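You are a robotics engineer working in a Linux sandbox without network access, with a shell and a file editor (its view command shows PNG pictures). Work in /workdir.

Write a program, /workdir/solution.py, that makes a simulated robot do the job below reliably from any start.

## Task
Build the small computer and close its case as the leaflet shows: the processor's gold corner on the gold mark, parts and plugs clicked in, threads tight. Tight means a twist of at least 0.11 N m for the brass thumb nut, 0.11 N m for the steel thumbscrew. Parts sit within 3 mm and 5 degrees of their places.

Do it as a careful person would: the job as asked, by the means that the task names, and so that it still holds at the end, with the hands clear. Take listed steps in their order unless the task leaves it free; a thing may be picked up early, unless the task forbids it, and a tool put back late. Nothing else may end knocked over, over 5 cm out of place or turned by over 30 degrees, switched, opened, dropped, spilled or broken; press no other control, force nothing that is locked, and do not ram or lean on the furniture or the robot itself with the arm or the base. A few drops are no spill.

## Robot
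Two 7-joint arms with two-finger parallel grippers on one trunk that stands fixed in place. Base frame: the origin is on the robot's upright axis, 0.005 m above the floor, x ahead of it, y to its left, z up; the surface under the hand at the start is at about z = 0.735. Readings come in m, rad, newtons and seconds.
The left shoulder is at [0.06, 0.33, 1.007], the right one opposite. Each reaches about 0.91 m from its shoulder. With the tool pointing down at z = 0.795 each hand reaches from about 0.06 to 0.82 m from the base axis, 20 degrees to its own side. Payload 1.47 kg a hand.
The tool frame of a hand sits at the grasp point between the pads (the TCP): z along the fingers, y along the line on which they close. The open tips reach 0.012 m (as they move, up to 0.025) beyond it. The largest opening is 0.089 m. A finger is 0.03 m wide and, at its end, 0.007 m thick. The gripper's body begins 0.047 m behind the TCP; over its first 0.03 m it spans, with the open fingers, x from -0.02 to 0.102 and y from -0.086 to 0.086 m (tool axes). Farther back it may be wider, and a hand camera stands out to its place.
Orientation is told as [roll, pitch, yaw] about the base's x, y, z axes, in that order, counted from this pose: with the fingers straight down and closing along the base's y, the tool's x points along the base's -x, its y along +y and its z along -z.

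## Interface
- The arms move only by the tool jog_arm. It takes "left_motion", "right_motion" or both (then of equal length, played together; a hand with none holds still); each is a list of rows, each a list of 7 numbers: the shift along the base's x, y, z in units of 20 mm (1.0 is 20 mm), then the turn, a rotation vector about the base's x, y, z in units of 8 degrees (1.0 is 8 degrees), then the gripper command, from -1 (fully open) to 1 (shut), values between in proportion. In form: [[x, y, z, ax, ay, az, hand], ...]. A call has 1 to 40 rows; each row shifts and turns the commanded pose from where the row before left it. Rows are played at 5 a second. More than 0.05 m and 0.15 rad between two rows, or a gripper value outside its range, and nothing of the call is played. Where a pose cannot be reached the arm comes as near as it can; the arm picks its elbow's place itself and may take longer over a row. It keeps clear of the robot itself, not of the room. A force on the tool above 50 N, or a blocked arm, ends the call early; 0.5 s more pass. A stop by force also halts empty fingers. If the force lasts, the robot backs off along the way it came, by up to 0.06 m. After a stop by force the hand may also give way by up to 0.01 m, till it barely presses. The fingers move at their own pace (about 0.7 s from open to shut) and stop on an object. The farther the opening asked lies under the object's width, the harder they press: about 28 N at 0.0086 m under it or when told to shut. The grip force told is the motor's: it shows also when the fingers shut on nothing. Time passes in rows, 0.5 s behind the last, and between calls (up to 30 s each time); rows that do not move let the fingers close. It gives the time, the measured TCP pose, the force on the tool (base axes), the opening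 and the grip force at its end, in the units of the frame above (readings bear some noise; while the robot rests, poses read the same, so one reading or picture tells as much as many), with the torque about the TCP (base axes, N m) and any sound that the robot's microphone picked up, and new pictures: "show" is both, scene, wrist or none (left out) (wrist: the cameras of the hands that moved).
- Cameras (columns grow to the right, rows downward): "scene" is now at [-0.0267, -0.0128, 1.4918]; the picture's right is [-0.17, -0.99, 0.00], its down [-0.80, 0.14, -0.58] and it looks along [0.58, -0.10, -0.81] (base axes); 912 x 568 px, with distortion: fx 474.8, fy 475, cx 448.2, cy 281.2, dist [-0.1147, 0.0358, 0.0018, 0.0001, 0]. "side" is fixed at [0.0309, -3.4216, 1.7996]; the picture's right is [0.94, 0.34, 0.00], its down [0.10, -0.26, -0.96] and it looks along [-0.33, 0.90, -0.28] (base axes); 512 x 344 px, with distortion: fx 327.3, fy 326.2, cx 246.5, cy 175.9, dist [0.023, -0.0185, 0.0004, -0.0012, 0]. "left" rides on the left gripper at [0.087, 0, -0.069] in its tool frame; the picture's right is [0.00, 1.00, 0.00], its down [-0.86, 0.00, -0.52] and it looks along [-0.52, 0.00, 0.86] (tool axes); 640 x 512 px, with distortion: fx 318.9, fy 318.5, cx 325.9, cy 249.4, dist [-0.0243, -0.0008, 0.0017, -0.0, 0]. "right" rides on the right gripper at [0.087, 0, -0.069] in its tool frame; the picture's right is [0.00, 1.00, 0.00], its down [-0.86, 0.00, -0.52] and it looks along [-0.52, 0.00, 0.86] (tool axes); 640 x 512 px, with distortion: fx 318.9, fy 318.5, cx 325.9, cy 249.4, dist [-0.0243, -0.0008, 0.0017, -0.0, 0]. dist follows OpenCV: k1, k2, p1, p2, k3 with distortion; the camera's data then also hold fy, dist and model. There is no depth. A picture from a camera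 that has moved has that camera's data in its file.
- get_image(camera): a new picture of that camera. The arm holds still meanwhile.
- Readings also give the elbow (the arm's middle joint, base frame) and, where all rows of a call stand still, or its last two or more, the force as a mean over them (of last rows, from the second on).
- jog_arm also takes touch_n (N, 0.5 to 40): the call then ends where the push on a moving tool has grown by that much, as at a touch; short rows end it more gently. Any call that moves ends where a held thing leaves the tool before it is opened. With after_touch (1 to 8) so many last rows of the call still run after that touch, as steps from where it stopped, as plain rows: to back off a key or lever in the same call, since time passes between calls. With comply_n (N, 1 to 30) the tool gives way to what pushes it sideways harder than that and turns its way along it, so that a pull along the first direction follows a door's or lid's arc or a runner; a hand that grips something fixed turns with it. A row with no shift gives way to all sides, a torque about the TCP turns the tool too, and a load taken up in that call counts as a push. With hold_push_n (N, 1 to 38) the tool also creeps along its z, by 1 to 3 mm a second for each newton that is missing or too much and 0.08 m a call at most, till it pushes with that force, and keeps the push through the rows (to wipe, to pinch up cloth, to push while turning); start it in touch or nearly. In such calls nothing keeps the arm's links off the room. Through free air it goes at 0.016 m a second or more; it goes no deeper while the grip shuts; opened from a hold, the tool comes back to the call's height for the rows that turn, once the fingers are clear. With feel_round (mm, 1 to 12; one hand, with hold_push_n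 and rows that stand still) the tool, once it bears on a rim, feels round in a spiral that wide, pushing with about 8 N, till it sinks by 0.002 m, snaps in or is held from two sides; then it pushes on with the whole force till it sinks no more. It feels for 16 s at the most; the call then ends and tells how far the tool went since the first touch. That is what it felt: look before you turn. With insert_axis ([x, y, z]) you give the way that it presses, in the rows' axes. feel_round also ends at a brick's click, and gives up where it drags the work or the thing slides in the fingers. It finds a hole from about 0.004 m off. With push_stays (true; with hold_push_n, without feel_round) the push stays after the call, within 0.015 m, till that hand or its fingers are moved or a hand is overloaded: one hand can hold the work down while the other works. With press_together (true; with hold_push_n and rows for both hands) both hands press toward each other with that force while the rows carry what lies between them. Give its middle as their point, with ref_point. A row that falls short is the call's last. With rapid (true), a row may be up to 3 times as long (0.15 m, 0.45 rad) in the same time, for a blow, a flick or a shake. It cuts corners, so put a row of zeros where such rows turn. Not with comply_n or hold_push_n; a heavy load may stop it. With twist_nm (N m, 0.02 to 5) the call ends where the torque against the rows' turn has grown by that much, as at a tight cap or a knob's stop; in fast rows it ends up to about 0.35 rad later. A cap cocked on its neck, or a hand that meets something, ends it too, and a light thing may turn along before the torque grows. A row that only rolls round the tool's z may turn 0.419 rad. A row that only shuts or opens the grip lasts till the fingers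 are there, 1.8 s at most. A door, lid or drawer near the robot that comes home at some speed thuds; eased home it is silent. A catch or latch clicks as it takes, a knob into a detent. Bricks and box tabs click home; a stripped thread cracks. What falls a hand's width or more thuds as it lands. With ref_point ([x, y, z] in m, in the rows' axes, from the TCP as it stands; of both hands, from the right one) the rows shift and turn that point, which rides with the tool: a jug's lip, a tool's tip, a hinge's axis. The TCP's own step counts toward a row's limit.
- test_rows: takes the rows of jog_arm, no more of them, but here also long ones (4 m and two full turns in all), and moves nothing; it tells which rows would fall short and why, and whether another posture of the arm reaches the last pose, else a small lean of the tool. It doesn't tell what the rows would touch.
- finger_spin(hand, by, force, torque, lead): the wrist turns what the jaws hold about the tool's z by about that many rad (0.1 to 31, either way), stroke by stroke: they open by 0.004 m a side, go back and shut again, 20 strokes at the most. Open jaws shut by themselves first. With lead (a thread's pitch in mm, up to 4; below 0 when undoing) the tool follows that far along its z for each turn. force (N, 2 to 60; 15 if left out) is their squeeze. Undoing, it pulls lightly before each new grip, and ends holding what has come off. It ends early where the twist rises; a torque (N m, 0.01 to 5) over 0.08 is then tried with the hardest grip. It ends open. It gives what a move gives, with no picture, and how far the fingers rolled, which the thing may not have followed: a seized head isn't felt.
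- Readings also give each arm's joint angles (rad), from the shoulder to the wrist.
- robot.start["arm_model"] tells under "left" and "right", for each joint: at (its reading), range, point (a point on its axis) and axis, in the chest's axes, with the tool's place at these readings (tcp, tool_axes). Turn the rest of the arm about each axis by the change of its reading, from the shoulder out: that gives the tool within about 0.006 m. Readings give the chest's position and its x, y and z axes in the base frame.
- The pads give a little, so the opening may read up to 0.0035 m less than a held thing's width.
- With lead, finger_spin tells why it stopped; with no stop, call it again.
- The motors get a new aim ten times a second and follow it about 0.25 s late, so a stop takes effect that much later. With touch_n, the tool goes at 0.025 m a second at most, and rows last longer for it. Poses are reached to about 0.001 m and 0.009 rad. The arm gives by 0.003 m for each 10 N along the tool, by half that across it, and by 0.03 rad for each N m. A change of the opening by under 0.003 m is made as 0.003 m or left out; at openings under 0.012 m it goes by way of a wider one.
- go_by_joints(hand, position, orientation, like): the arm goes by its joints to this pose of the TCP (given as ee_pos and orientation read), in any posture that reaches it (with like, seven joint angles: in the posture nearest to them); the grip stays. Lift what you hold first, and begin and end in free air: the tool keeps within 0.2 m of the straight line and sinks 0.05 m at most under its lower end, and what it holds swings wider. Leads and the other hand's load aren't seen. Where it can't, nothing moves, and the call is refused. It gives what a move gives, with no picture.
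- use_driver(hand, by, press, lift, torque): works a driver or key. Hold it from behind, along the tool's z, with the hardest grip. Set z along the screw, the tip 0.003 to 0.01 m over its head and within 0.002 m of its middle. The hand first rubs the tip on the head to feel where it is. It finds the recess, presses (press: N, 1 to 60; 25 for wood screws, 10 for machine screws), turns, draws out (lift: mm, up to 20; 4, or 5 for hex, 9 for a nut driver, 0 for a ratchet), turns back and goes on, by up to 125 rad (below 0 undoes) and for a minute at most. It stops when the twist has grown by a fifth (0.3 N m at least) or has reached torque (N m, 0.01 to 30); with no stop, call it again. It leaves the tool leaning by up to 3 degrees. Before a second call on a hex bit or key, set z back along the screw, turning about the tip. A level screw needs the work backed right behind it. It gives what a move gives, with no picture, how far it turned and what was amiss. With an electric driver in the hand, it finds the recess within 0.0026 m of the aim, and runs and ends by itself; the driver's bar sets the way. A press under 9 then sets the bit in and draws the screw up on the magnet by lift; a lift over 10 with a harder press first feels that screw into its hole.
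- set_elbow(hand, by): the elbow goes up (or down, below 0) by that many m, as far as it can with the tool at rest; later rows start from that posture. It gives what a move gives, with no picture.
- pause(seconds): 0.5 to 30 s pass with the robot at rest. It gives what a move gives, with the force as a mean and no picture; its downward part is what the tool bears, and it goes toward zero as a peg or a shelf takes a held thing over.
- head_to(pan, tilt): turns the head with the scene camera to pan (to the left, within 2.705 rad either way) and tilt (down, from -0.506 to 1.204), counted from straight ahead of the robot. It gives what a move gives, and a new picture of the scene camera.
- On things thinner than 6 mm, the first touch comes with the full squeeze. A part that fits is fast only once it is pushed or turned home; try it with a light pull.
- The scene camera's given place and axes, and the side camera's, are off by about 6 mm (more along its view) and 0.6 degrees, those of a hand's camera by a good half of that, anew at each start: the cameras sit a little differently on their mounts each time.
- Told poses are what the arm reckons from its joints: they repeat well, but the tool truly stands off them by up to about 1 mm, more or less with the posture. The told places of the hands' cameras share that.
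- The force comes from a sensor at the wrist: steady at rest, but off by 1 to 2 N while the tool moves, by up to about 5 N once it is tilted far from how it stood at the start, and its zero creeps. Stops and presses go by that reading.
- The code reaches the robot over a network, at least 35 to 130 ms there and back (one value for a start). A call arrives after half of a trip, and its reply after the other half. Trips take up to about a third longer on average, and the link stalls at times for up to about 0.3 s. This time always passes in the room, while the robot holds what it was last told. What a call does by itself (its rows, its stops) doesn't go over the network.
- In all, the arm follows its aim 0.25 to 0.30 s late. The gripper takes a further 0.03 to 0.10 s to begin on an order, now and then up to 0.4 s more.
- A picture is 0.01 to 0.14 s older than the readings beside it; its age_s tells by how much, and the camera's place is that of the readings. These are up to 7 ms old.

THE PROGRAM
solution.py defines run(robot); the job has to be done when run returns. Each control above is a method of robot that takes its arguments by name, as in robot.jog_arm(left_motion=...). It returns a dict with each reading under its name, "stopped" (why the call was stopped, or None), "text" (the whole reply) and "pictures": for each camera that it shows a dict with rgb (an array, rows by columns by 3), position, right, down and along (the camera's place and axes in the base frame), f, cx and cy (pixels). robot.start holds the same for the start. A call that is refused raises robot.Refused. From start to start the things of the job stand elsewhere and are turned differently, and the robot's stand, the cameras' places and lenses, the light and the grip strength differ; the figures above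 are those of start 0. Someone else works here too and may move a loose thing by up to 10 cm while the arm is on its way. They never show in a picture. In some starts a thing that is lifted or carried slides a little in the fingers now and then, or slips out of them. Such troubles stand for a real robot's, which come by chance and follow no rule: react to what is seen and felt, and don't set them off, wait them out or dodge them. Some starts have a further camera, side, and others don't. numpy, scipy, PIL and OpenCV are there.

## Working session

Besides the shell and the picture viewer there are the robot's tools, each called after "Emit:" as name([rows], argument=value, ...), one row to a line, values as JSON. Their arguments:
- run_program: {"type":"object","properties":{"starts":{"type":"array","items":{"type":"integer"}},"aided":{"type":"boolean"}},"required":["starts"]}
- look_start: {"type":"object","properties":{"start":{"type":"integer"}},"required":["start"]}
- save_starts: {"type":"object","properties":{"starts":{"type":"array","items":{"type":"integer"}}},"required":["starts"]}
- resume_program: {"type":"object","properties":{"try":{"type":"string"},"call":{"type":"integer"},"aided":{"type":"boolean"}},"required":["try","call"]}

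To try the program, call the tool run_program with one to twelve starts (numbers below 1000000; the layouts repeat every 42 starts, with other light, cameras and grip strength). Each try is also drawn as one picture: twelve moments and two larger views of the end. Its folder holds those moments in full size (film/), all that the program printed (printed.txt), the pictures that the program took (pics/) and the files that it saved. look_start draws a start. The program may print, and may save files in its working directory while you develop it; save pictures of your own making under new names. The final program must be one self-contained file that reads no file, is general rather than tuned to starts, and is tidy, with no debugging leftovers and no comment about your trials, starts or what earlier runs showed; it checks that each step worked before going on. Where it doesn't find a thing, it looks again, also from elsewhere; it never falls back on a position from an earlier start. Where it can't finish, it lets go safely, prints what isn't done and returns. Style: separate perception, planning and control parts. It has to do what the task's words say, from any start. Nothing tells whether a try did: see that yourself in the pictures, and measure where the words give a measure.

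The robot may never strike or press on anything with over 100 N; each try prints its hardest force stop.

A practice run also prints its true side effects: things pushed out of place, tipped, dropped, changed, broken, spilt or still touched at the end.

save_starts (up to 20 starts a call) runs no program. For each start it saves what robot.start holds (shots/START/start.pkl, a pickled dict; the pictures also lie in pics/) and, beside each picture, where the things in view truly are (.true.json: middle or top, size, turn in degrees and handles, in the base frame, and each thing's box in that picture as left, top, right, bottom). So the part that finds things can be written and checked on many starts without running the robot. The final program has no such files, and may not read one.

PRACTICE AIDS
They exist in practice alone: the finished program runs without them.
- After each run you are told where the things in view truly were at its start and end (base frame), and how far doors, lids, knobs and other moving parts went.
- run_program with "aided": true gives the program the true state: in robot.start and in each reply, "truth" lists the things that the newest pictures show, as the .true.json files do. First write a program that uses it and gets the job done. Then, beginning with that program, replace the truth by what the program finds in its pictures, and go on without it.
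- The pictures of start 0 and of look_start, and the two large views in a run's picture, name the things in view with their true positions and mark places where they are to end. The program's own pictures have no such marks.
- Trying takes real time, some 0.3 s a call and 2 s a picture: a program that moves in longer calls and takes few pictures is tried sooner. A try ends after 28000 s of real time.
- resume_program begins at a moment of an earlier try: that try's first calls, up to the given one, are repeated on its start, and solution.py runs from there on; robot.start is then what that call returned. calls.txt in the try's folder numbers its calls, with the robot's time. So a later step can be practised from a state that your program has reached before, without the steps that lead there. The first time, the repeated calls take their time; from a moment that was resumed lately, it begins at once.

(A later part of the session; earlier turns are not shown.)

```bash
cd /workdir; cat src/n_grasps.py
```

```text
APPROACH = 0.055
HOVER = 0.008
HAND_OVER_COST, SET_ASIDE_COST = 3.0, 11.0
CRAMPED_COST, DESPERATE_COST = 9.0, 15.0
STROKE = 1.6  # rad of one turning stroke on a thread
HOOD_LIFT, HOOD_TURNING_PLACE = 0.14, (0.56, -0.33)
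GIVING_SLACK, TAKING_SLACK = 0.012, 0.018


@dataclass(eq=False)
class Stance:
    """How a hand stands to a part, and the opening that leaves its fingers room there."""
    hand: "Hand"
    grip: Grip
    twin: np.ndarray
    opening: float
    cost: float
    later: list = ()

    def tool(self, part_pose, back=0.0):
        return part_pose @ self.twin @ self.grip.backed(back)


def cheapest(stances):
    return min((stance for stance in stances if np.isfinite(stance.cost)), key=lambda stance: stance.cost, default=None)


def backward(T, distance):
    return T @ shift(z=-distance)


def upward(T, distance):
    return shift(z=1.3 * distance) @ T


def finger_room(poses, width, scenery):
    """The opening for a grip that passes through some tool poses, and a cost that grows as the room shrinks."""
    scenery = scenery[np.linalg.norm(scenery.centre - poses[0][:3, 3], axis=1) < scenery.radius + 0.3]

    def free(opening, nudge=np.eye(4)):
        return all(gripper_shape(min(opening, WIDEST)).at(nudge @ T).clearance(scenery, 0.002) > 0.2 * MM for T in poses)

    slacks = list(itertools.takewhile(lambda slack: free(width + slack), np.array((0, 3, 5, 8, 12, 18, 26)) * MM))
    if len(slacks) < 2:
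        return WIDEST, np.inf
    sideways = unit(np.cross(poses[0][:3, 1], Z))
    blocked = sum(not free(width + slacks[-1] / 2, shift(*sideways * step * MM)) for step in (-4, -1.5, 1.5, 4))
    return min(width + min(slacks[-1], MM + 0.65 * slacks[-1]), WIDEST), 0.15 * (7 - len(slacks)) ** 2 + 0.5 * blocked ** 2


def waists(part):
    """Places where a part as it lies has two opposite faces side by side: the middle, the way across and the width."""
    shape, up, found = part.shape[part.shape.hard], part.T[2, :3], {}
    for i in np.argsort(-np.prod(shape.half, 1))[:3]:
        R, half, centre = shape.R[i], shape.half[i], shape.centre[i]
        closings = list(R.T)
        if shape.round[i]:
            level = unit(np.cross(R[:, 2], up + 0.01 * R[:, 0]))
            closings[:2] = axis_rotations(R[:, 2], np.array((0, -12, 12, -24, 24, -60, 60, 90)) * DEG) @ level
        top, along = centre + up * (0.999 - shape[[i]].cast(centre + up, -up[None])[0]), R[:, half.argmax()] * half.max()
        places = [centre, top] + [centre + share * along for share in (-0.7, 0.7) if half.max() > 0.012]
        for closing, place in itertools.product((way for way in closings if abs(way @ up) < 0.55), places):
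            (near, _, facing_near), (far, _, facing_far) = (shape.cast(place + side * closing, -side * closing[None]) for side in (1, -1))
            if min(facing_near[0] @ closing, -facing_far[0] @ closing) > 0.98 and 2 - near[0] - far[0] < WIDEST - 0.01:
                middle = place + closing * (far - near) / 2
                found[tuple(np.r_[middle * 400, np.abs(closing) * 20, closing @ up * 20].round())] = middle, closing, 2 - near[0] - far[0]
    return found.values()


def loose_grips(part, scenery):
    """Grips from above that have room on a part as it lies, with the deepest bite for each way of standing to it."""
    up = part.T[2, :3]
    scenery = scenery[np.linalg.norm(scenery.centre - part.T[:3, 3], axis=1) < scenery.radius + 0.25].at(inverse(part.T))
    for (middle, closing, width), lean, aside in itertools.product(waists(part), (0, -0.25, 0.25, -0.45, 0.45, -0.65, 0.65), (0, -12, 12)):
        along = unit(closing * (closing @ up) - up + lean * np.cross(closing, up))
        lever = np.linalg.norm(np.cross(middle - part.middle, up))
        for bite in (14, 8, 4, 2.5, 1.5):
            tips = middle / MM + bite * along + aside * np.cross(closing, along)
            grips = [grip for grip in pinch(tips, along, closing, round(width / MM, 1), 3 / min(bite, 15 - abs(aside)) + 30 * lever + abs(lean))
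                     if all(gripper_shape(grip.width + slack).at(grip.T).clearance(scenery, 0.002) > 0.2 * MM for slack in (3 * MM, 0))]
            if grips and gripper_shape(grips[0].width + 1.5 * MM).at(grips[0].T).clearance(part.shape, 0.002) > 0.5 * MM:
                yield from grips
                break


@functools.lru_cache(200)
def second_grips(part, grip):
    """The grips that have room on a part beside a first one: each with its twin, its opening and a cost for little room."""
    def swept(width, slack):
        opened = gripper_shape(min(width + slack, WIDEST))
        return Shape.join([gripper_shape(width), opened, opened.at(shift(z=-0.025))])

    holding, found = swept(grip.width, GIVING_SLACK).at(grip.T), []
    for new in (*part.grips, *part.spare_grips):
        taking = swept(new.width, TAKING_SLACK).at(new.T)
        for twin in (twin for twin in part.twins if (twin @ new.T)[:3, 2] @ grip.T[:3, 2] < 0.3):
            room = taking.at(twin).clearance(holding, 0.005)
            if room > -0.5 * MM:
                found.append((new, twin, min(new.width + TAKING_SLACK, WIDEST), 4 * max(0, 1.5 - room / MM) - 50 * room))
    return found


class Planner:
    """Chooses grips, viewpoints and routes for the hands as they stand in the scene."""

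    def __init__(self, scene, hands):
        self.scene, self.hands = scene, hands
        self.failures = []  # the hands and tool poses at which a step went wrong
        self.graze = 0.0    # by how much the fingers may overlap the scenery, once they have found no room
        self.parked = {hand: Reach(hand.kinematics, scene.obstacles()).posture([self.parking(hand)])[0] for hand in hands}

    @staticmethod
    def parking(hand):
        return facing(-Z, X, (0.4, 0.34 if hand.side == "left" else -0.43, 1.13))

    def partner(self, hand):
        return self.hands[hand is self.hands[0]]

    def blame(self, hand, T):
        """A cost that makes a hand stand otherwise where a step has gone wrong before."""
        return sum(1 + (gap(T, tool)[1] < 0.1) for other, tool in self.failures if other is hand and gap(T, tool)[0] < 0.12)

    def reach(self, hand, partner_joints=None, without=None, hands_meet=False, load=None):
        partner = self.partner(hand)
        places, radii = Reach(partner.kinematics, None, load=partner.load).balls(partner.joints if partner_joints is None else partner_joints)
        count = len(partner.kinematics.ball_radii if hands_meet else radii)
        return Reach(hand.kinematics, self.scene.obstacles(hand.part, without), (places[:, :count], radii[:count]), load or hand.load)

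    def route(self, hand, poses):
        """Postures that lead to above the first pose, in a posture that suits them all; None if there are none."""
        reach = self.reach(hand, hands_meet=bool(self.partner(hand).part))
        joints, cost = reach.posture([reach.above(poses[0]), *poses], hand.joints)
        return self.reach(hand).route(hand.joints, joints, hand.trail) if np.isfinite(cost) else None

    def is_free(self, part):
        """Whether a part can be swung about with the arm."""
        return part.meeting is None and part is not self.scene.hood and not part.engaged

    def carrying(self, part, start, end):
        """The poses through which a plug or the hood is carried straight; none for parts that swing with the arm."""
        if part.meeting is not None:
            return [shift(*self.scene.case.T[:3, :3] @ part.detour * MM) @ halfway(start, end), end]
        if part is not self.scene.hood:
            return []
        height, yaw = self.scene.level + HOOD_LIFT, wrap(yaw_of(end) - yaw_of(start))
        turning = [flat_pose(*HOOD_TURNING_PLACE, height, yaw_of(start) + angle) for angle in np.linspace(0, yaw, 6)]
        nearer = shift(*self.scene.case.T[:3, 0] * min(0, 0.62 - start[0, 3])) @ start
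        return [shift(z=0.04) @ start] + [shift(z=height - T[2, 3]) @ T for T in (nearer, *turning, end)] + [end]

    def stances(self, part, part_pose, hand, grip, way_out, carried=(), twins=None):
        """A stance for each twin of a part at a pose; `way_out` gives the tool's pose before or after."""
        scenery = self.scene.finger_obstacles(part, self.graze)
        load = None if grip in part.presses else part.bounds.at(inverse(grip.T))
        reach = self.reach(hand, self.parked[self.partner(hand)], part, load=load)
        for twin in twins or part.twins:
            T, *later = (pose @ twin @ grip.T for pose in (part_pose, *carried))
            if T[2, 2] < -0.3:
                opening, cost = finger_room([T, way_out(T, 0.02), way_out(T, APPROACH), *later], grip.width, scenery)
                if np.isfinite(cost):
                    cost += reach.posture([reach.above(way_out(T, APPROACH)), T, *later])[1]
                    yield Stance(hand, grip, twin, opening, cost + self.blame(hand, T) + 0.1 * grip.cost, later)

    def seating(self, part, hand, grip):
        """The best stance for setting a part into its seat with a grip."""
        if part.pitch and (grip.T[2, 2] > -0.87 or abs(grip.T[2, 1]) > 0.1):
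            return None
        seat = self.scene.case.T @ shift(z=part.drop) @ part.seat
        further = [seat @ turn(-Z * STROKE * share) for share in (0.5, 1) if part.pitch]
        if part.meeting is not None and not hand.part:
            further = self.carrying(part, seat, self.scene.case.T @ part.meeting)
        return cheapest(self.stances(part, seat, hand, grip, upward, further))

    def pressing(self, part):
        """The best stance for pressing on the top of a part that rests in its seat."""
        return cheapest(stance for hand, grip in itertools.product(self.hands, part.presses)
                        for stance in self.stances(part, self.scene.case.T @ part.seat, hand, grip, upward))

    def can_lay(self, hand, T):
        """Whether the hand can bring its part to a pose from above."""
        return bool(cheapest(self.stances(hand.part, shift(z=0.002) @ T, hand, hand.grip, upward, twins=hand.part.twins[:1])))

    def free_place(self, hand):
        """A pose at which the held part touches the bench in a free place, or None. It is turned otherwise after each failure."""
        part, scene = hand.part, self.scene
        spots = apply(scene.case.T, [(x, y, 0.02) for x in np.arange(-0.17, 0.16, 0.03) for y in np.arange(-0.5, 0.52, 0.03)])
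        room = scene.obstacles(part, scene.bench).distance(spots) - part.size
        attitude = hand.aim if hand.aim[2, 2] < -0.7 else facing(-Z, X)
        for spot in spots[np.argsort(0.05 * np.linalg.norm(spots - hand.aim[:3, 3], axis=1) - np.minimum(room, 0.06))[:40]]:
            for way in turns(4):
                lying = pose((turn(Z * len(self.failures)) @ way @ attitude)[:3, :3], spot) @ inverse(hand.grip.T)
                lowest = Shape.join([part.shape, gripper_shape(hand.grip.width).at(hand.grip.T)]).at(lying).corners()[:, 2].min()
                lying = shift(z=scene.level - lowest) @ lying
                if self.can_lay(hand, lying):
                    return lying
        return None

    def takings(self, part, giver, grip, costs):
        """The stances in which the other hand can take a part from a grip, with the costs from there on."""
        taker = self.partner(giver)
        if part.meeting is not None and giver.side == "left":
            return []
        return [Stance(taker, new, twin, opening, HAND_OVER_COST + new.cost + costs[taker, new] + cost)
                for new, twin, opening, cost in second_grips(part, grip) if np.isfinite(costs[taker, new])]

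    def costs_to_seat(self, part):
        """For each hand and grip, the cost of getting the part seated from there, by hand-overs if need be."""
        costs = {}
        for hand, grip in itertools.product(self.hands, (*part.grips, *part.spare_grips)):
            seating = self.seating(part, hand, grip) if grip in part.grips else None
            costs[hand, grip] = seating.cost if seating else np.inf
        for _ in range(2 if part.spare_grips else 0):
            costs = {key: min([cost, *(stance.cost for stance in self.takings(part, *key, costs))]) for key, cost in costs.items()}
        return costs

    def picking(self, part, costs):
        """The stance in which to pick a part up: with its own grips if they have room, else with any that has."""
        def rated(hand, grip, onward, twins):
            for stance in self.stances(part, part.T, hand, grip, backward, carried, twins):
                stance.cost += grip.cost + onward + 3 * abs(stance.tool(part.T)[2, 1])
                yield stance

        carried = self.carrying(part, part.T, self.scene.case.T @ (part.seat if part.meeting is None else part.meeting))
        twins = CELL_TURNS if part.shape is CELL and not part.home else part.twins
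        best = cheapest(stance for key, cost in costs.items() if np.isfinite(cost) for stance in rated(*key, cost, twins))
        if part is self.scene.hood or best and best.cost < (SET_ASIDE_COST + 2 if carried else CRAMPED_COST - 1):
            return best
        scenery = self.scene.finger_obstacles(part, self.graze)
        grips = sorted(loose_grips(part, scenery), key=lambda grip: grip.cost + finger_room([part.T @ grip.T], grip.width, scenery)[1])
        loose = (stance for grip in grips for hand in self.hands for stance in rated(hand, grip, 1, part.twins[:1]) if np.isfinite(stance.cost))
        for count, stance in enumerate(itertools.islice(loose, 720 // len(part.twins))):
            if not best or stance.cost < best.cost:
                ways = [self.seating(part, stance.hand, stance.grip), *self.takings(part, stance.hand, stance.grip, costs)]
                stance.cost += min([SET_ASIDE_COST - 1, *(way.cost for way in ways if way)])
                best = cheapest([stance, best or stance])
            if count > 60 and best.cost < CRAMPED_COST:
                break
        return best

    def dragging(self, part):
        """The stance for dragging a part by its top, a little way to where it has more room."""
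        scene, placed = self.scene, part.placed
        scenery, points = scene.scenery(part, scene.bench), placed.inner_points(100)[0]
        length = max(part.T[:3, :3].T * part.bounds.half.T * (1, 1, 0), key=np.linalg.norm)
        overlap = min(0, placed.clearance(scenery)) - 2.5 * MM

        def is_open(step):
            return (scene.bench.placed.distance(np.r_[(part.centre + 2 * step)[:2], scene.level]) < MM
                    and all(placed.at(shift(*share * step)).clearance(scenery) > overlap for share in (0.25, 0.5, 0.75, 1)))

        steps = [distance * way[:3, :3] @ unit(length) for distance in (0.045, 0.02) for way in turns(16)]
        steps.sort(key=lambda step: -np.minimum(scenery.distance(points + step + 0.012 * Z), 0.04).mean())
        places = [part.centre + share * length for share in (0, -0.5, 0.5)]
        tops = [place + Z * (1 - min(2, *placed.cast(place + Z, -Z[None])[0])) for place in places]
        for step, top in itertools.product(filter(is_open, steps), (top for top in tops if top[2] > scene.level)):
            frame = inverse(part.T) @ facing(Z, step, top)
            grips = [Grip(frame @ grip.T, 0, 10 * grip.cost) for closing in (X, Y) for grip in top_pinch(0 * Z, closing, 0)]
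            stance = cheapest(stance for hand, grip in itertools.product(self.hands, grips)
                              for stance in self.stances(part, part.T, hand, grip, backward, [shift(*step) @ part.T], part.twins[:1]))
            if stance:
                return stance
        return None

    def picking_cost(self, part, hood_pose):
        """What it would cost to pick a part up and seat it if the hood stood at that pose."""
        hood = self.scene.hood
        hood.T, actual = hood_pose, hood.T
        stance, hood.T = self.picking(part, self.costs_to_seat(part)), actual
        return stance.cost if stance else np.inf

    def hood_removal(self, part):
        """The stance for taking the hood to a free place right of the case, away from a part."""
        hood, scenery = self.scene.hood, self.scene.scenery(self.scene.hood, self.scene.bench)
        places = [self.scene.case.T @ flat_pose(x, y, 0, yaw * DEG)
                  for x, y, yaw in itertools.product((0, 0.05, -0.05, 0.1, 0.16), (-0.43, -0.47, -0.39, -0.32), (-90, 90))]
        free = [shift(z=0.012) @ T for T in places if HOOD_BULK.at(T).clearance(scenery) > 0.015]
        free.sort(key=lambda T: -min(HOOD_BULK.at(T).distance(part.centre), 0.1))
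        return cheapest(stance for T in free[:8] for grip in hood.grips
                        for stance in self.stances(hood, hood.T, self.hands[1], grip, backward, self.carrying(hood, hood.T, T)))

    def way_up(self, hand):
        """The pose above a hand at which it is clear of everything: drawn toward the shoulder if it is out of reach."""
        reach, inward = self.reach(hand), unit((hand.kinematics.shoulder - hand.aim[:3, 3]) * (1, 1, 0))
        poses = (reach.above(shift(*inward * distance) @ hand.aim) for distance in (0, 0.015, 0.03, 0.06))
        return next((T for T in poses if len(hand.kinematics.postures(T))), hand.aim)

    def meeting_poses(self, giver, taken, reach):
        """Poses in free air at which the held part could pass to a second tool pose in its frame, each with a cost."""
        given = giver.grip.T
        spread = facing(unit(given[:3, 2] - taken[:3, 2]), given[:3, 2] + taken[:3, 2] + 0.01 * given[:3, 0], giver.part.middle)
        toward_taker = facing(-Y if giver.side == "left" else Y, -Z) @ inverse(spread)
        rolls = (0, -35, 35) if given[:3, 2] @ taken[:3, 2] > -0.9 else (0, -90, 90, 180)
        for (y, cost), yaw, roll in itertools.product(((0.2, 0), (0.08, 0.3)), (0, -35, 35), rolls):
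            T = shift(*apply(self.scene.case.T, (-0.05, y, 0.06))) @ turn(Z * yaw * DEG) @ turn(Y * roll * DEG) @ toward_taker
            T = max((reach.above(T @ tool) @ inverse(tool) for tool in (given, taken)), key=lambda raised: raised[2, 3])
            yield T, cost + 4 * (T[2, 3] - self.scene.level)

    def meeting(self, giver, taking):
        """The pose at which a part is best handed over, and its cost."""
        part, taken, case = giver.part, taking.tool(np.eye(4)), self.scene.case.T
        alone, best = Reach(giver.kinematics, self.scene.obstacles(part), load=giver.load), (None, np.inf)
        for T, surcharge in self.meeting_poses(giver, taken, alone) if part.meeting is None else [(case @ part.meeting, 0)]:
            joints, cost = alone.posture([T @ giver.grip.T, backward(T @ giver.grip.T, APPROACH)], giver.joints)
            cost += surcharge + self.blame(giver, T @ giver.grip.T) + self.blame(taking.hand, T @ taken)
            if cost < best[1]:
                beside, before = self.reach(taking.hand, joints, part, hands_meet=True), backward(T @ taken, 2 * APPROACH)
                way = [beside.above(before), before, *(later @ taken for later in (T, *self.carrying(part, T, case @ part.seat)))]
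                best = min(best, (T, cost + beside.posture(way)[1]), key=lambda option: option[1])
        return best

    def route_to_see(self, hand, target, sights):
        """A route to the first of some sights of a target (direction, distance, camera sides) that the hand can get to."""
        partner = self.partner(hand)
        raised = Reach(partner.kinematics, self.scene.obstacles()).posture([shift(z=0.04) @ partner.aim], partner.joints, 20)[0]
        reach = self.reach(hand, None if raised is None else np.array([partner.joints, raised]))
        for direction, distance, sides in sights:
            poses = [T for T in (tool_to_see(target, direction, distance, side) for side in sides) if reach.hand_room(T) > 0.022]
            joints, cost, T = min(((*reach.posture([T], hand.joints), T) for T in poses), key=lambda option: option[1], default=(0, np.inf, 0))
            if cost < 1.3 and reach.room(joints).min() > 0.018:
                route = reach.route(hand.joints, joints, hand.trail, roundabout=False)
                if route:
                    return route
        return []

    def route_to_watch(self, holder):
        """A route to where the other hand's camera best tells where a held part is."""
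        part, hand = holder.part, self.partner(holder)
        foot = part.T @ shift(z=part.depth / 2)
        scenery = Shape.join([self.scene.scenery(part), gripper_shape(holder.width).at(holder.T)])
        target, nearest = apply(part.T, part.middle * (1, 1, 0.5)), 0.19 + part.size

        def information(camera):
            edges = Edges(View.imagined(camera), part.placed, scenery, 3 + 30 * part.size)
            J = edges.jacobian(foot) * np.repeat((MM, DEG), 3) * edges.weight[:, None]
            return J.T @ J

        def doubt(direction):
            variances = np.diag(np.linalg.inv(known + information(facing(-direction, Z, target + direction * nearest))))
            crossing = max(0, (unit(holder.kinematics.shoulder - target) - unit(hand.kinematics.shoulder - target)) @ direction)
            return variances @ (1, 1, 0.3, 0.1, 0.1, 0) * (1 + 6 * crossing)

        known = information(holder.T @ CAMERA_ON_TOOL) + np.eye(6)
        directions = [bearing(azimuth, tilt) for azimuth in range(0, 360, 30) for tilt in (40, 58)]
        sights = [(value * (nearest + further) ** 2, direction, nearest + further)
                  for direction, value in zip(directions, map(doubt, directions)) for further in (0, 0.04, 0.09)]
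        return self.route_to_see(hand, target, [(direction, distance, [side * unit(np.cross(Z, direction)) - Z for side in (0, -1, 1, -9, 9)])
                                                for _, direction, distance in sorted(sights, key=lambda sight: sight[0])])
```

```bash
cd /workdir; cat src/m_paths.py src/c2_parts.py src/c1_shapes.py
```

```text
HAND_BALLS = np.array([(0, side * y, z, r) for side in (-1, 1)
                       for y, z, r in ((0.015, 0.005, 0.025), (0.04, -0.005, 0.025), (0.06, -0.055, 0.03))]
                      + [(0, 0, -0.09, 0.055), (0.094, 0, -0.082, 0.025)])
SHOULDER_BALLS = (0, 0.11), (0.14, 0.06)  # depth under the shoulder and radius
FOLLOW_LIMIT = 1.0  # rad that a joint may turn while the tool goes straight from one pose to the next
LOADED_SWAY = 0.07  # rad that a loaded tool may stray from the shortest turn; beyond that the robot picks a way of its own


class Reach:
    """Postures and joint paths of one arm that keep off the obstacles and off the other arm's balls."""

    def __init__(self, kinematics, obstacles, other_balls=None, load=None):
        self.kinematics, self.obstacles, self.other_balls = kinematics, obstacles, other_balls
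        self.most_sway = np.pi if load is None else LOADED_SWAY
        self.hand_balls = HAND_BALLS if load is None else np.vstack([HAND_BALLS, np.c_[load.corners(), np.full(8, 0.005)]])

    def balls(self, joints):
        """Places (postures by balls) and radii of the balls of the arm, then of the hand and its load."""
        tools, places = self.kinematics.forward(joints)
        return (np.concatenate([places, apply(tools, self.hand_balls[:, :3])], 1),
                np.r_[self.kinematics.ball_radii, self.hand_balls[:, 3]])

    def room(self, joints, with_hand=True):
        """The clearance of each ball in each posture; without the hand, that counts against the robot itself only."""
        places, radii = self.balls(joints)
        arm, room = len(self.kinematics.ball_radii), np.ones(places.shape[:2])
        count = len(radii) if with_hand else arm
        room[:, :count] = self.obstacles.distance(places[:, :count])
        for depth, radius in SHOULDER_BALLS:
            room[:, arm:] = np.minimum(room[:, arm:], np.linalg.norm(places[:, arm:] - self.kinematics.shoulder + depth * Z, axis=2) - radius)
        if self.other_balls is not None:
            others, other_radii = self.other_balls
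            apart = cdist(places.reshape(-1, 3), others.reshape(-1, 3)) - np.tile(other_radii, len(others))
            room = np.minimum(room, apart.min(1).reshape(room.shape))
        return room - radii

    def hand_room(self, T):
        """The clearance of the hand and its load at a tool pose, or at each of an array of them."""
        return (self.obstacles.distance(apply(T, self.hand_balls[:, :3])) - self.hand_balls[:, 3]).min(-1)

    def above(self, T):
        """The tool pose, raised until the hand and its load are clear of the obstacles."""
        poses = np.array([shift(z=height) @ T for height in np.arange(0, 0.25, 0.01)])
        room = self.hand_room(poses)
        return poses[np.argmax(room > min(0.02, room.max() - 0.003))]

    def strain(self, joints):
        """How awkward each posture is."""
        swivel = self.kinematics.swivel(self.kinematics.forward(joints)[1])
        return (0.5 * swivel ** 2 + 0.06 * joints[:, 2] ** 2 + 0.04 * joints[:, 4] ** 2
                + 32 * np.maximum(0, 0.25 - self.kinematics.margin(joints)) ** 2
                + 3 * np.maximum(0, 0.8 - joints[:, 3]) + 2 * np.maximum(0, 0.35 - np.abs(joints[:, 5])))

    def posture(self, poses, near=None, pull=0.05):
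        """The best posture at the first pose from which the tool can go straight through the others, and its cost."""
        costs, later = 0, None
        for T in reversed(poses):
            joints = self.kinematics.postures(T)
            if not len(joints):
                return None, np.inf
            own = self.strain(joints)
            keep = np.argsort(own)[:70]
            joints, room = joints[keep], self.room(joints[keep], with_hand=False).min(1)
            own = np.where(room > 0.005, own[keep] / len(poses) + 1500 * np.maximum(0, 0.045 - room) ** 2, np.inf)
            if later is not None:
                change = np.abs(joints[:, None] - later).max(2)
                own += (costs + np.where(change < FOLLOW_LIMIT, change ** 2, np.inf)).min(1)
            costs, later = own, joints
        if near is not None:
            costs = costs + pull * np.abs(later - near).max(1) + 0.3 * (later[:, 5] * near[5] < 0)
        return later[costs.argmin()], costs.min()

    def passable(self, start, end):
        """Whether the straight way between two postures is free."""
        room = self.room(np.linspace(start, end, 4 + int(np.abs(end - start).max() / 0.08)))
        return np.all(room > np.minimum(0.025, room[[0, -1]].min(0) - 0.004))

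    def legs(self, start, end):
        """The straight way between two postures, cut into legs that are as direct as the robot demands."""
        tools, middle = self.kinematics.forward(np.linspace(start, end, 15))[0], (start + end) / 2
        tips = tools[:, :3, 3]
        if (tips[:, 2].min() > tips[[0, -1], 2].min() - 0.04 and gap(tools[7], halfway(tools[0], tools[-1]))[1] <= self.most_sway
                and np.linalg.norm(tips - np.linspace(tips[0], tips[-1], 15), axis=1).max() < 0.17):
            return [end]
        return self.legs(start, middle) + self.legs(middle, end)

    def stopovers(self, start, end):
        """Postures near the way between two others, with the tool raised or drawn in."""
        for arm_share, roll_share in ((0, 0), (1, 1), (0.5, 0.5), (0, 1), (1, 0), (0.5, 0), (0.5, 1)):
            joints = start + (end - start) * np.r_[[arm_share] * 6, roll_share]
            T = self.kinematics.forward(joints)[0][0]
            inward = unit((0.4, self.kinematics.shoulder[1] * 0.7, T[2, 3]) - T[:3, 3])
            for offset in (0 * Z, 0.07 * Z, 0.16 * Z, -0.1 * T[:3, 2], 0.04 * Z + 0.14 * inward, 0.22 * Z + 0.12 * inward):
                options = self.kinematics.postures(shift(*offset) @ T)
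                if len(options):
                    options = options[np.argsort(np.sum((options - joints) ** 2, 1))[:30]]
                    yield options[np.minimum(self.room(options).min(1), 0.04).argmax()]

    def scattered(self, start, end):
        """Easy, free postures scattered round the way between two others, most densely at its ends."""
        chance = np.random.default_rng(0)
        shares, spreads = chance.uniform(-0.5, 1.5, (2000, 1)).clip(0, 1), chance.uniform(0.1, 0.45, (2000, 1))
        joints = start + (end - start) * shares + spreads * chance.normal(size=(2000, 7))
        easy = self.strain(joints) < 0.4 + self.strain(np.array([start, end])).max()
        return joints[easy & (self.kinematics.margin(joints) > 0.08) & (self.room(joints).min(1) > 0.045)][:150]

    def route_among(self, nodes):
        """The quickest free way from the first of some postures to the second, or None."""
        times = 0.9 + cdist(nodes, nodes)
        for _ in range(8 * len(nodes)):
            length, before = dijkstra(times, indices=0, return_predecessors=True)
            if not np.isfinite(length[1]):
                break
            path = [1]
            while path[0]:
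                path.insert(0, before[path[0]])
            blocked = next((leg for leg in zip(path, path[1:]) if not self.passable(*nodes[list(leg)])), None)
            if blocked is None:
                return [joints for leg in zip(path, path[1:]) for joints in self.legs(*nodes[list(leg)])]
            times[blocked] = np.inf
        return None

    def route(self, start, end, trail, roundabout=True):
        """Postures to pass through on the way from one to another, if any. The trail by which the arm came may lead out again."""
        if self.passable(start, end):
            return self.legs(start, end)
        nodes = np.array([start, end, *trail, *(joints for joints in self.stopovers(start, end) if self.room(joints).min() > 0.015)])
        return self.route_among(nodes) or roundabout and self.route_among(np.vstack([nodes, self.scattered(start, end)]))


def tool_to_see(target, direction, distance, toward):
    """The tool pose that puts the camera at a distance from the target, on the `toward` side of the fingers."""
    sight = facing(-direction, toward, target + direction * distance)
    return sight @ turn(Z * np.pi / 2) @ turn(X * -8 * DEG) @ inverse(CAMERA_ON_TOOL)
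@dataclass(eq=False)
class Grip:
    """A pose of the tool in a part's frame, the part's width between the pads, and the side that the tool slants in from."""
    T: np.ndarray
    width: float
    cost: float = 0.0
    slant: tuple = (0, 0, 0)

    def backed(self, distance):
        return shift(*distance * unit(self.slant - self.T[:3, 2])) @ self.T


@dataclass(eq=False)
class Thing:
    name: str
    shape: Shape
    tilts: tuple = ((0, 0),)     # for each face that it can lie on: the degrees by which it is tipped about x, then y
    twins: tuple = (np.eye(4),)  # the turns that leave it looking the same
    T: np.ndarray = None

    def __post_init__(self):
        self.bounds = self.shape.bounds()
        hard = HOOD_BULK if self.shape is HOOD else self.shape[self.shape.hard]
        self.bulk = hard if len(hard) < 5 else self.bounds
        self.middle, self.size = self.bounds.centre[0], self.bounds.radius[0]
        self.rests = [self.tipped(*tilt) for tilt in self.tilts]
        self.misses = []  # the poses at which the fingers did not get hold of it

    @property
    def placed(self):
        return self.shape.at(self.T)

    @property
    def centre(self):
        return apply(self.T, self.middle)

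    def tipped(self, about_x, about_y):
        """The pose in which it touches a level, with its middle over the origin."""
        T = turn(Y * about_y * DEG) @ turn(X * about_x * DEG) @ shift(*-self.middle)
        return shift(z=-self.shape.at(T).corners()[:, 2].min()) @ T

    def slant(self, T, poses):
        """By how much a pose is tipped against the nearest of some others."""
        return np.arccos(min(1, np.max(np.array(poses)[:, 2, :3] @ np.array(self.twins)[:, :3, :3] @ T[2, :3])))

    def leanings(self):
        """A spread of the poses that it can take only by leaning on something."""
        poses = list(self.rests)
        for T in itertools.starmap(self.tipped, itertools.product(range(0, 180, 10), range(0, 360, 10))):
            if self.slant(T, poses) > 26 * DEG:
                poses.append(T)
        return poses[len(self.rests):]


@dataclass(eq=False)
class Part(Thing):
    seat: np.ndarray = None      # where it belongs, in the case's frame
    depth: float = 0.0           # how far above its seat it meets the rim
    drop: float = 0.0            # how far above its seat the fingers may have to let it go
    rest: float = 0.0            # how far above its seat it rests until it is clicked in or screwed down
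    most: float = 42             # the hardest push that is tried for its click, in newtons
    pitch: float = 0.0           # of its thread, in mm
    grips: tuple = ()            # grips that can seat it
    spare_grips: tuple = ()      # grips that can only lift it
    presses: tuple = ()          # ways of setting the finger tips on its top
    home: tuple = None           # the name of the thing that holds it, and its pose there
    origin: tuple = None         # the home that it was taken from, and may have slipped back into
    berth: np.ndarray = None     # for a plug on its lead: where it can lie, in the case's frame
    meeting: np.ndarray = None   # for a plug: where it changes hands, in the case's frame
    detour: tuple = None         # for a plug: by how many mm its way bends, to clear the case and keep the lead slack
    astray: bool = False         # whether it has left the place where it was last seen
    strayed: bool = False        # whether it has lain loose, so that only its markings tell its way round
    engaged: bool = False        # whether it was found to be on its thread already
    attempts: int = 0
    seated: bool = False

    @property
    def clicks(self):
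        return self.rest > 0 and not self.pitch


def pinch(tips, along, closing, width, cost=0.0, slant=(0, 0, 0)):
    """The two grips, one for each side of the camera, that put the finger tips at a point (mm)."""
    tcp = np.array(tips) * MM - along * tip_reach(width * MM)
    return [Grip(facing(along, side * np.cross(closing, along), tcp), width * MM, cost, slant) for side in (1, -1)]


def top_pinch(tips, closing, width, slant=(0, 0, 0)):
    """Grips from straight above, and leaning ones that let the arm reach further."""
    ways = [(-Z, 0)] + [(unit(side * np.cross(closing, Z) - Z), 0.4) for side in (-0.4, 0.4)]
    return [grip for along, cost in ways for grip in pinch(tips + (8 + 3 * cost) * Z + 8 * along, along, closing, width, cost, slant)]


def turns(count, axis=Z, height=0):
    return [shift_mm(z=height) @ turn(axis * 2 * np.pi * k / count) @ shift_mm(z=-height) for k in range(count)]


def plug(name, shape, socket, berth, meeting, detour, grips, spare_grips):
    """A plug that lies on the power supply; the places are in mm."""
    berth = shift_mm(*berth) @ turn(X * -90 * DEG)
    return Part(name, shape, ((90, 0), (-90, 0)), seat=shift_mm(*socket, 17.3), depth=9.4 * MM, rest=3.7 * MM,
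                grips=grips, spare_grips=spare_grips, home=("case", berth), berth=berth,
                meeting=shift_mm(*meeting) @ turn(X * -55 * DEG), detour=detour)


FAN_TURNS = [face @ side for face in turns(2) for side in turns(4, X, 30)]
CELL_TURNS = [face @ side for face in turns(2) for side in turns(12, X, 10)]


def parts_in_order():
    """The parts in the order of the leaflet."""
    upright, overturned, on_sides = (0, 0), (180, 0), ((90, 0), (-90, 0))
    processor = Part("processor", PROCESSOR, (upright, overturned), seat=shift_mm(-2.8, 54, 21.7), depth=3.2 * MM, drop=2.4 * MM,
                     grips=pinch((0, 0, 2), -Z, Y, 38) + pinch((0, 0, 2), -Z, X, 38) + pinch((11, 0, 6.2), -bearing(180, 20), Y, 38, 3)
                     + [grip for z in (2, 3.5) for azimuth in (45, 135) for grip in pinch((0, 0, z), -Z, bearing(azimuth), 55.5, z)],
                     home=("tray", shift_mm(z=16)))
    cooler = Part("cooler", COOLER, (upright, overturned, (90, 0)), seat=shift_mm(-3, 53.8, 27), depth=12.2 * MM, twins=turns(2),
                  grips=top_pinch(24 * Z, Y, 58) + pinch((0, 0, 24), -Z, X, 58, 0.3))
    nuts = [Part(f"{name} thumb nut", NUT, ((0, 82.7), overturned), seat=shift_mm(x, y, 29.7), depth=10.9 * MM, rest=5 * MM, pitch=0.7,
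                 twins=turns(12), grips=pinch((0, 0, 39.5), -Z, Y, 18) + pinch((6.5, 0, 43), -bearing(180, 15), Y, 18, 1),
                 spare_grips=pinch((3, 0, 18), X, Y, 8) + pinch((2.5, 0, 2), bearing(0, 97.3), Y, 8, 0.3) + pinch((5, 0, 52), X, Y, 18, 0.3))
            for name, (x, y) in zip(("rear", "front"), STUD_PLACES)]
    cell = Part("clock cell", CELL, ((0, 90),), seat=shift_mm(-86, 77, 15.5), depth=8.2 * MM, rest=3.5 * MM, most=27, twins=turns(2),
                grips=pinch((0, 0, 11.5), -Z, X, 3.2) + pinch((0, 0, 15), -Z, X, 3.2, 1),
                spare_grips=pinch((1.6, 0, -2), X, Y, 20, 1), home=("tray", shift_mm(0, -57, 4)))
    sink = Part("heat sink", HEAT_SINK, (upright, overturned, (90, 0), (0, 90)), seat=shift_mm(-60, 130, 17), depth=3.3 * MM, rest=1.5 * MM,
                twins=turns(2), presses=pinch((0, 0, 19.7), -Z, X, 0),
                grips=[grip for aside in (0, 12) for way in (Y, X) for grip in pinch(8 * Z + aside * np.cross(way, Z), -Z, way, 32, aside / 6)])
    memory = [Part(f"{name} memory module", MEMORY, (*on_sides, overturned), seat=shift_mm(-2.9, y + 0.25, 15.3), depth=18.2 * MM, rest=3.7 * MM,
                   grips=top_pinch(19 * Z, Y, 6.8), presses=pinch((0, 0, 34), -Z, X, 0) + pinch((0, 0, 34), -Z, Y, 0),
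                   home=("card holder", shift_mm(0, place, 4.5)))
              for name, y, place in (("left", 2, 25), ("right", -22, 63))]
    cards = [Part(name, shape, ((90, -8.7), (-90, -0.7), (0, 90)), seat=shift_mm(62, y, 16), depth=8.3 * MM, rest=1.5 * MM,
                  grips=[grip for x, z, lean in ((-2, 48, 0), (0, 49, 14), (2, 50, 25))
                         for grip in pinch((x, 0, z), -bearing(180, lean), Y, 1.6, lean / 10)],
                  spare_grips=pinch((-30, 0, 30), X, Y, 1.6, 0.5),
                  presses=pinch((-2, 0, 64.3), -Z, X, 0), home=("card holder", shift_mm(0, place, 4.5)))
             for name, shape, y, place in (("sound card", SOUND_CARD, 111, -60), ("network card", NETWORK_CARD, 151, -14))]
    fan = Part("case fan", FAN, ((0, -90), upright), seat=shift_mm(99.7, 28, 50), depth=24 * MM, rest=1.5 * MM,
               grips=[grip for x, z, lean in ((-13, 45, 5), (-11, 43, 17), (-9, 42, 30))
                      for grip in pinch((x, 0, z), -bearing(180, lean), Y, 60, lean / 60)],
               spare_grips=[Grip(way @ grip.T, grip.width) for way in FAN_TURNS for grip in pinch((-2, 0, 24), -X, Y, 60)],
               presses=pinch((-4, 0, 60), -Z, Y, 0) + pinch((-3, 0, 61), -bearing(180, 10), X, 0))
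    plugs = [plug("data plug", DATA_PLUG, (-60, -50), (6.5, -159, 49.3), (-54, -115, 67), (12, 0, 1),
                  top_pinch((-10, 0, 19), Y, 8.3, -0.7 * X), pinch((0, 2.2, 0), Y, X, 15.7) + pinch((0, -0.8, 2), Y, X, 15.7, 4)),
             plug("power plug", POWER_PLUG, (22.2, -48.6), (57, -159, 50.7), (20, -115, 62), (2, 0, 7),
                  top_pinch((-4, 0, 14), Y, 10.6, -0.7 * X),
                  pinch((31, 3.3, 14.6), Y, Z, 29.3) + pinch((33, 1.8, 14.6), unit(Y + 0.14 * X), Z, 29.3, 2.5))]
    disks = [Part(f"{name} disk", DISK, ((0, 90),), seat=shift_mm(x, y, 11.8), depth=36.2 * MM, rest=1.5 * MM, twins=turns(2),
                  grips=top_pinch(78 * Z, X, 7), presses=pinch((0, 0, 100), -Z, Y, 0), home=("disk holder", shift_mm(place, 0, 5)))
             for name, (x, y), place in zip(("rear", "middle", "front"), BAY_PLACES, (-40, 0, 40))]
    hood = Part("hood", HOOD, seat=shift_mm(2, 2, 5), depth=118 * MM, grips=top_pinch((-10, 0, 128), X, 17.4))
    screws = [Part(f"{name} thumbscrew", SCREW, ((0, 90), (0, 59), overturned), seat=shift_mm(x, y, 115), depth=8.3 * MM, rest=3.9 * MM,
                   pitch=0.8, twins=turns(12),
                   grips=[grip for x, z, lean, cost in ((0, 13.5, 0, 0), (0, 17.3, 0, 0.2), (0, 18.5, 0, 0.8), (6.5, 18, 26, 1), (6.5, 20.5, 26, 1.5))
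                          for grip in pinch((x, 0, z), -bearing(180, lean), Y, 18, cost)],
                   spare_grips=pinch((6, 0, 0.3), X, Y, 18) + pinch((4, 0, 26), X, Y, 18) + pinch((0, 0, 7), Z, Y, 3.5)
                   + pinch((4, 0, -8.7), X, Y, 3.5) + pinch((10, 0, 20), bearing(0, 121), Y, 18))
              for name, (x, y) in zip(("left", "right"), SCREW_PLACES)]
    return [processor, cooler, *nuts, cell, sink, *memory, *cards, fan, *plugs, *disks, hood, *screws]
def spot(x, y, z, diameter, colour=BLACK):
    """A hole or print on a level face."""
    return rod(x, y, (z, z + 0.05), diameter, colour, hard=False)


def case_shape():
    """The open case with its board: x toward the rear wall, y to the left, z up from the bench."""
    frame = (box((-116, 119), (-172, 176), (0, 5), DARK, sharp=False) + box((115, 117), (-168, 172), (5, 122), GREY)
             + box((-113, -111), (-168, 172), (5, 28), GREY) + box((-111, 115), (170, 172), (5, 28), GREY)
             + box((-111, 115), (-168, -166), (5, 28), GREY) + box((-10, 115), (-162.9, -82.1), (5, 45.3), STEEL)
             + well(span(100, 26), span(28, 61), (46, 74), 1.9, BLACK))
    for x, y in SCREW_PLACES:
        frame += box((96, 115), span(y, 16), (111, 122), GREY) + spot(x, y, 122, 4.6)
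    for x, y in BAY_PLACES:
        frame += well(span(x, 8.6), span(y, 71.6), (5, 48), 1.7, ZINC)
    for x in (53.3, -21.2):
        frame += box(span(x, 12), (-81.5, -68.5), (5, 25.4), BLACK, sharp=False)
    for y in (146.5, 106.5):
        frame += box((106, 115), span(y, 15), (16, 24), GREY)
    board = box((-102, 110), (-61, 164.8), (14.4, BOARD_TOP), BOARD_GREEN) + box(span(-3, 48), span(54, 48), (16, 21.7), WHITE)
    for k, side in itertools.product(range(4), (-1, 1)):
        lug = box((20.6, 23.8), span(side * 16.5, 7), (21.7, 25.7), WHITE, sharp=False)
        board += moved(shift_mm(-3, 54) @ turn(Z * k * np.pi / 2), lug)
    for x, y in STUD_PLACES:
        board += rod(x, y, (16, 28), 9, STEEL) + rod(x, y, (28, 40.6), 4, STEEL)
    for x in np.linspace(-28, 26, 7):
        board += rod(x, 94, (16, 23.4), 6.1, STEEL)
    for y in (2, -22):
        board += box(span(-3, 138.4), span(y, 6.5), (16, 22), BLACK)
        board += box(span(-70, 8), span(y, 6.4), (22, 33.3), WHITE) + box(span(64, 8), span(y, 6.4), (22, 33.3), WHITE)
    for y, top in (((50, 68), 42.5), ((28, 44), 33.4), ((6, 22), 44.3), ((-32, -2), 29.3)):
        board += box((86, 115), y, (16, top), STEEL)
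    board += (well(span(-60, 32.8), span(130, 32.8), (16, 20.3), 1.9, BLACK) + box(span(-60, 22), span(130, 22), (16, 17), STEEL)
              + well(span(-85.8, 3.8), span(77, 20.8), (16, 23.7), 1.6, BLACK)
              + well(span(22, 50.8), span(-49, 9.8), (16, 23.4), 1.7, WHITE) + well(span(-60, 14.6), span(-50, 5.4), (16, 23), 1.5, RED)
              + well(span(60, 36.4), span(151, 3), (16, 24.3), 2.2, WHITE) + well(span(60, 22.4), span(111, 3), (16, 24.3), 2.2, WHITE))
    return Shape.of(frame, board)


def tray_shape():
    """The tray, from the middle of the processor's stand; its block has holes for nuts and screws."""
    return Shape.of(box(44, (-277, 33), (0, 4), GREY), box(30, (-272, -97), (4, TRAY_TOP), GREY), box(29, 29, (4, 16), GREY),
                    well(span(0, 4), span(-57, 21), (4, 13.5), 2.8, GREY),
                    *(spot(0, y, TRAY_TOP, 9) for y in NUT_HOLES), *(spot(0, y, TRAY_TOP, 4.2) for y in SCREW_HOLES))


def card_rack_shape():
    solids = box(152, (-92, 86), (0, 4), GREY)
    for y in (63, 25):
        solids += box(100, span(y, 8), (4, 9), GREY, sharp=False)
    for y in (-14, -60):
        solids += box((-54, 48), span(y, 8), (4, 13), GREY, sharp=False) + box((-54, -45), span(y, 8), (4, 25), GREY, sharp=False)
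    return Shape.of(solids)


def card_shape(colour, port_colour, tab):
    return Shape.of(box((-51.5, 50.6), 1.6, (8.5, 64.3), colour), box(span(-2, tab), 1.6, (0, 8.5), BRASS, sharp=False),
                    box((50.6, 51.6), (-16, 2), (8, 76), STEEL), box((32.6, 50.6), (-13.8, -0.8), (16, 56), port_colour),
                    box(span(-13.5, 16.2), (-2.3, -0.8), span(38, 16), BLACK))


def fan_shape():
    """The case fan, upright, with the struts of its hub toward +x."""
    face = spot(0, 0, 12.5, 56.6, (40, 65, 100)) + rod(0, 0, (12.5, 12.6), 25.2, WHITE, hard=False)
    for x, y in itertools.product((-25, 25), repeat=2):
        face += spot(x, y, 12.5, 4.1, DARK)
    struts = box(57, 3.4, (12.5, 12.6), WHITE, hard=False) + box(3.4, 57, (12.5, 12.6), WHITE, hard=False)
    return Shape.of(box(25, 60, (0, 60), WHITE), moved(shift_mm(z=30) @ turn(Y * np.pi / 2), face + struts),
                    moved(shift_mm(z=30) @ turn(Y * -np.pi / 2), face))


def hood_shapes():
    """The hood, which is open below and at the rear, and its bulk."""
    handle = box(span(-10, 17.4), 109, (140, 151.5), (70, 68, 62))
    for y in (-49, 49):
        handle += box(span(-10, 17.4), span(y, 11), (118.3, 140), (70, 68, 62))
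    sheets = (box(235.7, 345.6, (107, 118.3), DARK) + box((-117.85, -116.3), 342.6, (0, 107), DARK)
              + box(235.7, (171.3, 172.8), (0, 107), DARK) + box(235.7, (-172.8, -171.3), (0, 107), DARK)
              + spot(102, 78, 118.3, 6) + spot(102, -78, 118.3, 6))
    vents = [spot(x, y, 118.3, 5) for x in np.linspace(-64, 44, 13) for y in np.linspace(88, 142, 7)]
    return Shape.of(sheets, handle, *vents), Shape.of(box(236, 346, (0, 118.3), DARK), handle)


STUD_PLACES, SCREW_PLACES = ((41, 54), (-47, 54)), ((104, 80), (104, -76))
BAY_PLACES = ((-32.1, -122.8), (-62.1, -122.8), (-92.1, -122.8))
BOARD_TOP, TRAY_TOP, NUT_HOLES, SCREW_HOLES = 16, 17, (-117, -162), (-207, -252)

CASE, TRAY, CARD_RACK, FAN = case_shape(), tray_shape(), card_rack_shape(), fan_shape()
HOOD, HOOD_BULK = hood_shapes()
CASE_BULK = Shape.of(box(235, (-172, 175), (0, 50), GREY), box((83, 117), (-168, 172), (0, 122), GREY),
                     box((-40, 83), (-165, -50), (0, 85), GREY))
BENCH = Shape.of(box((0, 710), (-1247, 0), (-30, 0), BENCH_BLUE))
WALLS = Shape.of(box(4000, (22, 500), (-700, 1500), WHITE), box((720, 1200), 4000, (-700, 1500), WHITE))
TRUNK = Shape.of(box((-100, 200), 940, (700, 745), DARK), box((-160, 0), 150, (700, 1560), DARK))
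LEAFLET = Shape.of(moved(turn(Y * 30 * DEG), box((0, 2), 420, (0, 297), WHITE)),
                   *(box((x, 150), 420, (0, 1.7 * x), GREY, sharp=False) for x in (25, 60, 100)))
FLOOR = Shape.of(box(9000, 9000, (-20, 0), (150, 140, 115), sharp=False))
DISK_RACK = Shape.of(box(116, 90, (0, 4), GREY), *(well(span(x, 8), span(0, 71.2), (4, 29.4), 2.7, GREY) for x in (-40, 0, 40)))
PROCESSOR = Shape.of(box(40, 40, (0, 1.9), CARD_GREEN), box(37, 37, (1.9, 4.8), (185, 182, 185)))
COOLER = Shape.of(box(58, 57, (3, 25.5), ZINC), box(58, 58, (25.5, 39.8), BLACK), box(36, 36, (0, 3), ORANGE, sharp=False),
                  box(106, 16, (1.5, 3.2), STEEL), spot(44, 0, 3.2, 5), spot(-44, 0, 3.2, 5), spot(0, 0, 39.8, 22, DARK))
HEAT_SINK = Shape.of(box(32, 32, (0, 4), COPPER), *(box(32, span(y, 1.4), (4, 19.7), COPPER) for y in np.linspace(-15.3, 15.3, 8)))
NUT = Shape.of(rod(0, 0, (0, 38.6), 8, BRASS), rod(0, 0, (38.6, 48.8), 18, BRASS))
SCREW = Shape.of(rod(0, 0, (0, 8.3), 3.5, NICKEL), rod(0, 0, (8.3, 12), 10.5, NICKEL), rod(0, 0, (12, 22), 18, NICKEL))
CELL = Shape.of(moved(shift_mm(z=10) @ turn(Y * np.pi / 2), rod(0, 0, 3.2, 20, STEEL)))
MEMORY = Shape.of(box(133, 1.4, (0, 31.5), BOARD_GREEN), box(124, 6.8, (8, 34), BLUE))
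SOUND_CARD, NETWORK_CARD = card_shape((140, 35, 35), BLACK, 21), card_shape(CARD_GREEN, STEEL, 35)
DISK = Shape.of(box(7, 70, (0, 100), DARK), box(7.1, 60, (27, 95.5), (175, 172, 165), hard=False))
POWER_PLUG = Shape.of(box(50, 9.2, (0, 7.2), BLACK), box(52, 10.6, (7.2, 29.3), DARK), rod(0, 0, (29.3, 37), 6.8, DARK))
DATA_PLUG = Shape.of(box(14, 4.9, (0, 7.2), BLACK), box(15.7, 7.6, (7.2, 29.3), RED), rod(0, 0, (29.3, 34.5), 6, RED))
```

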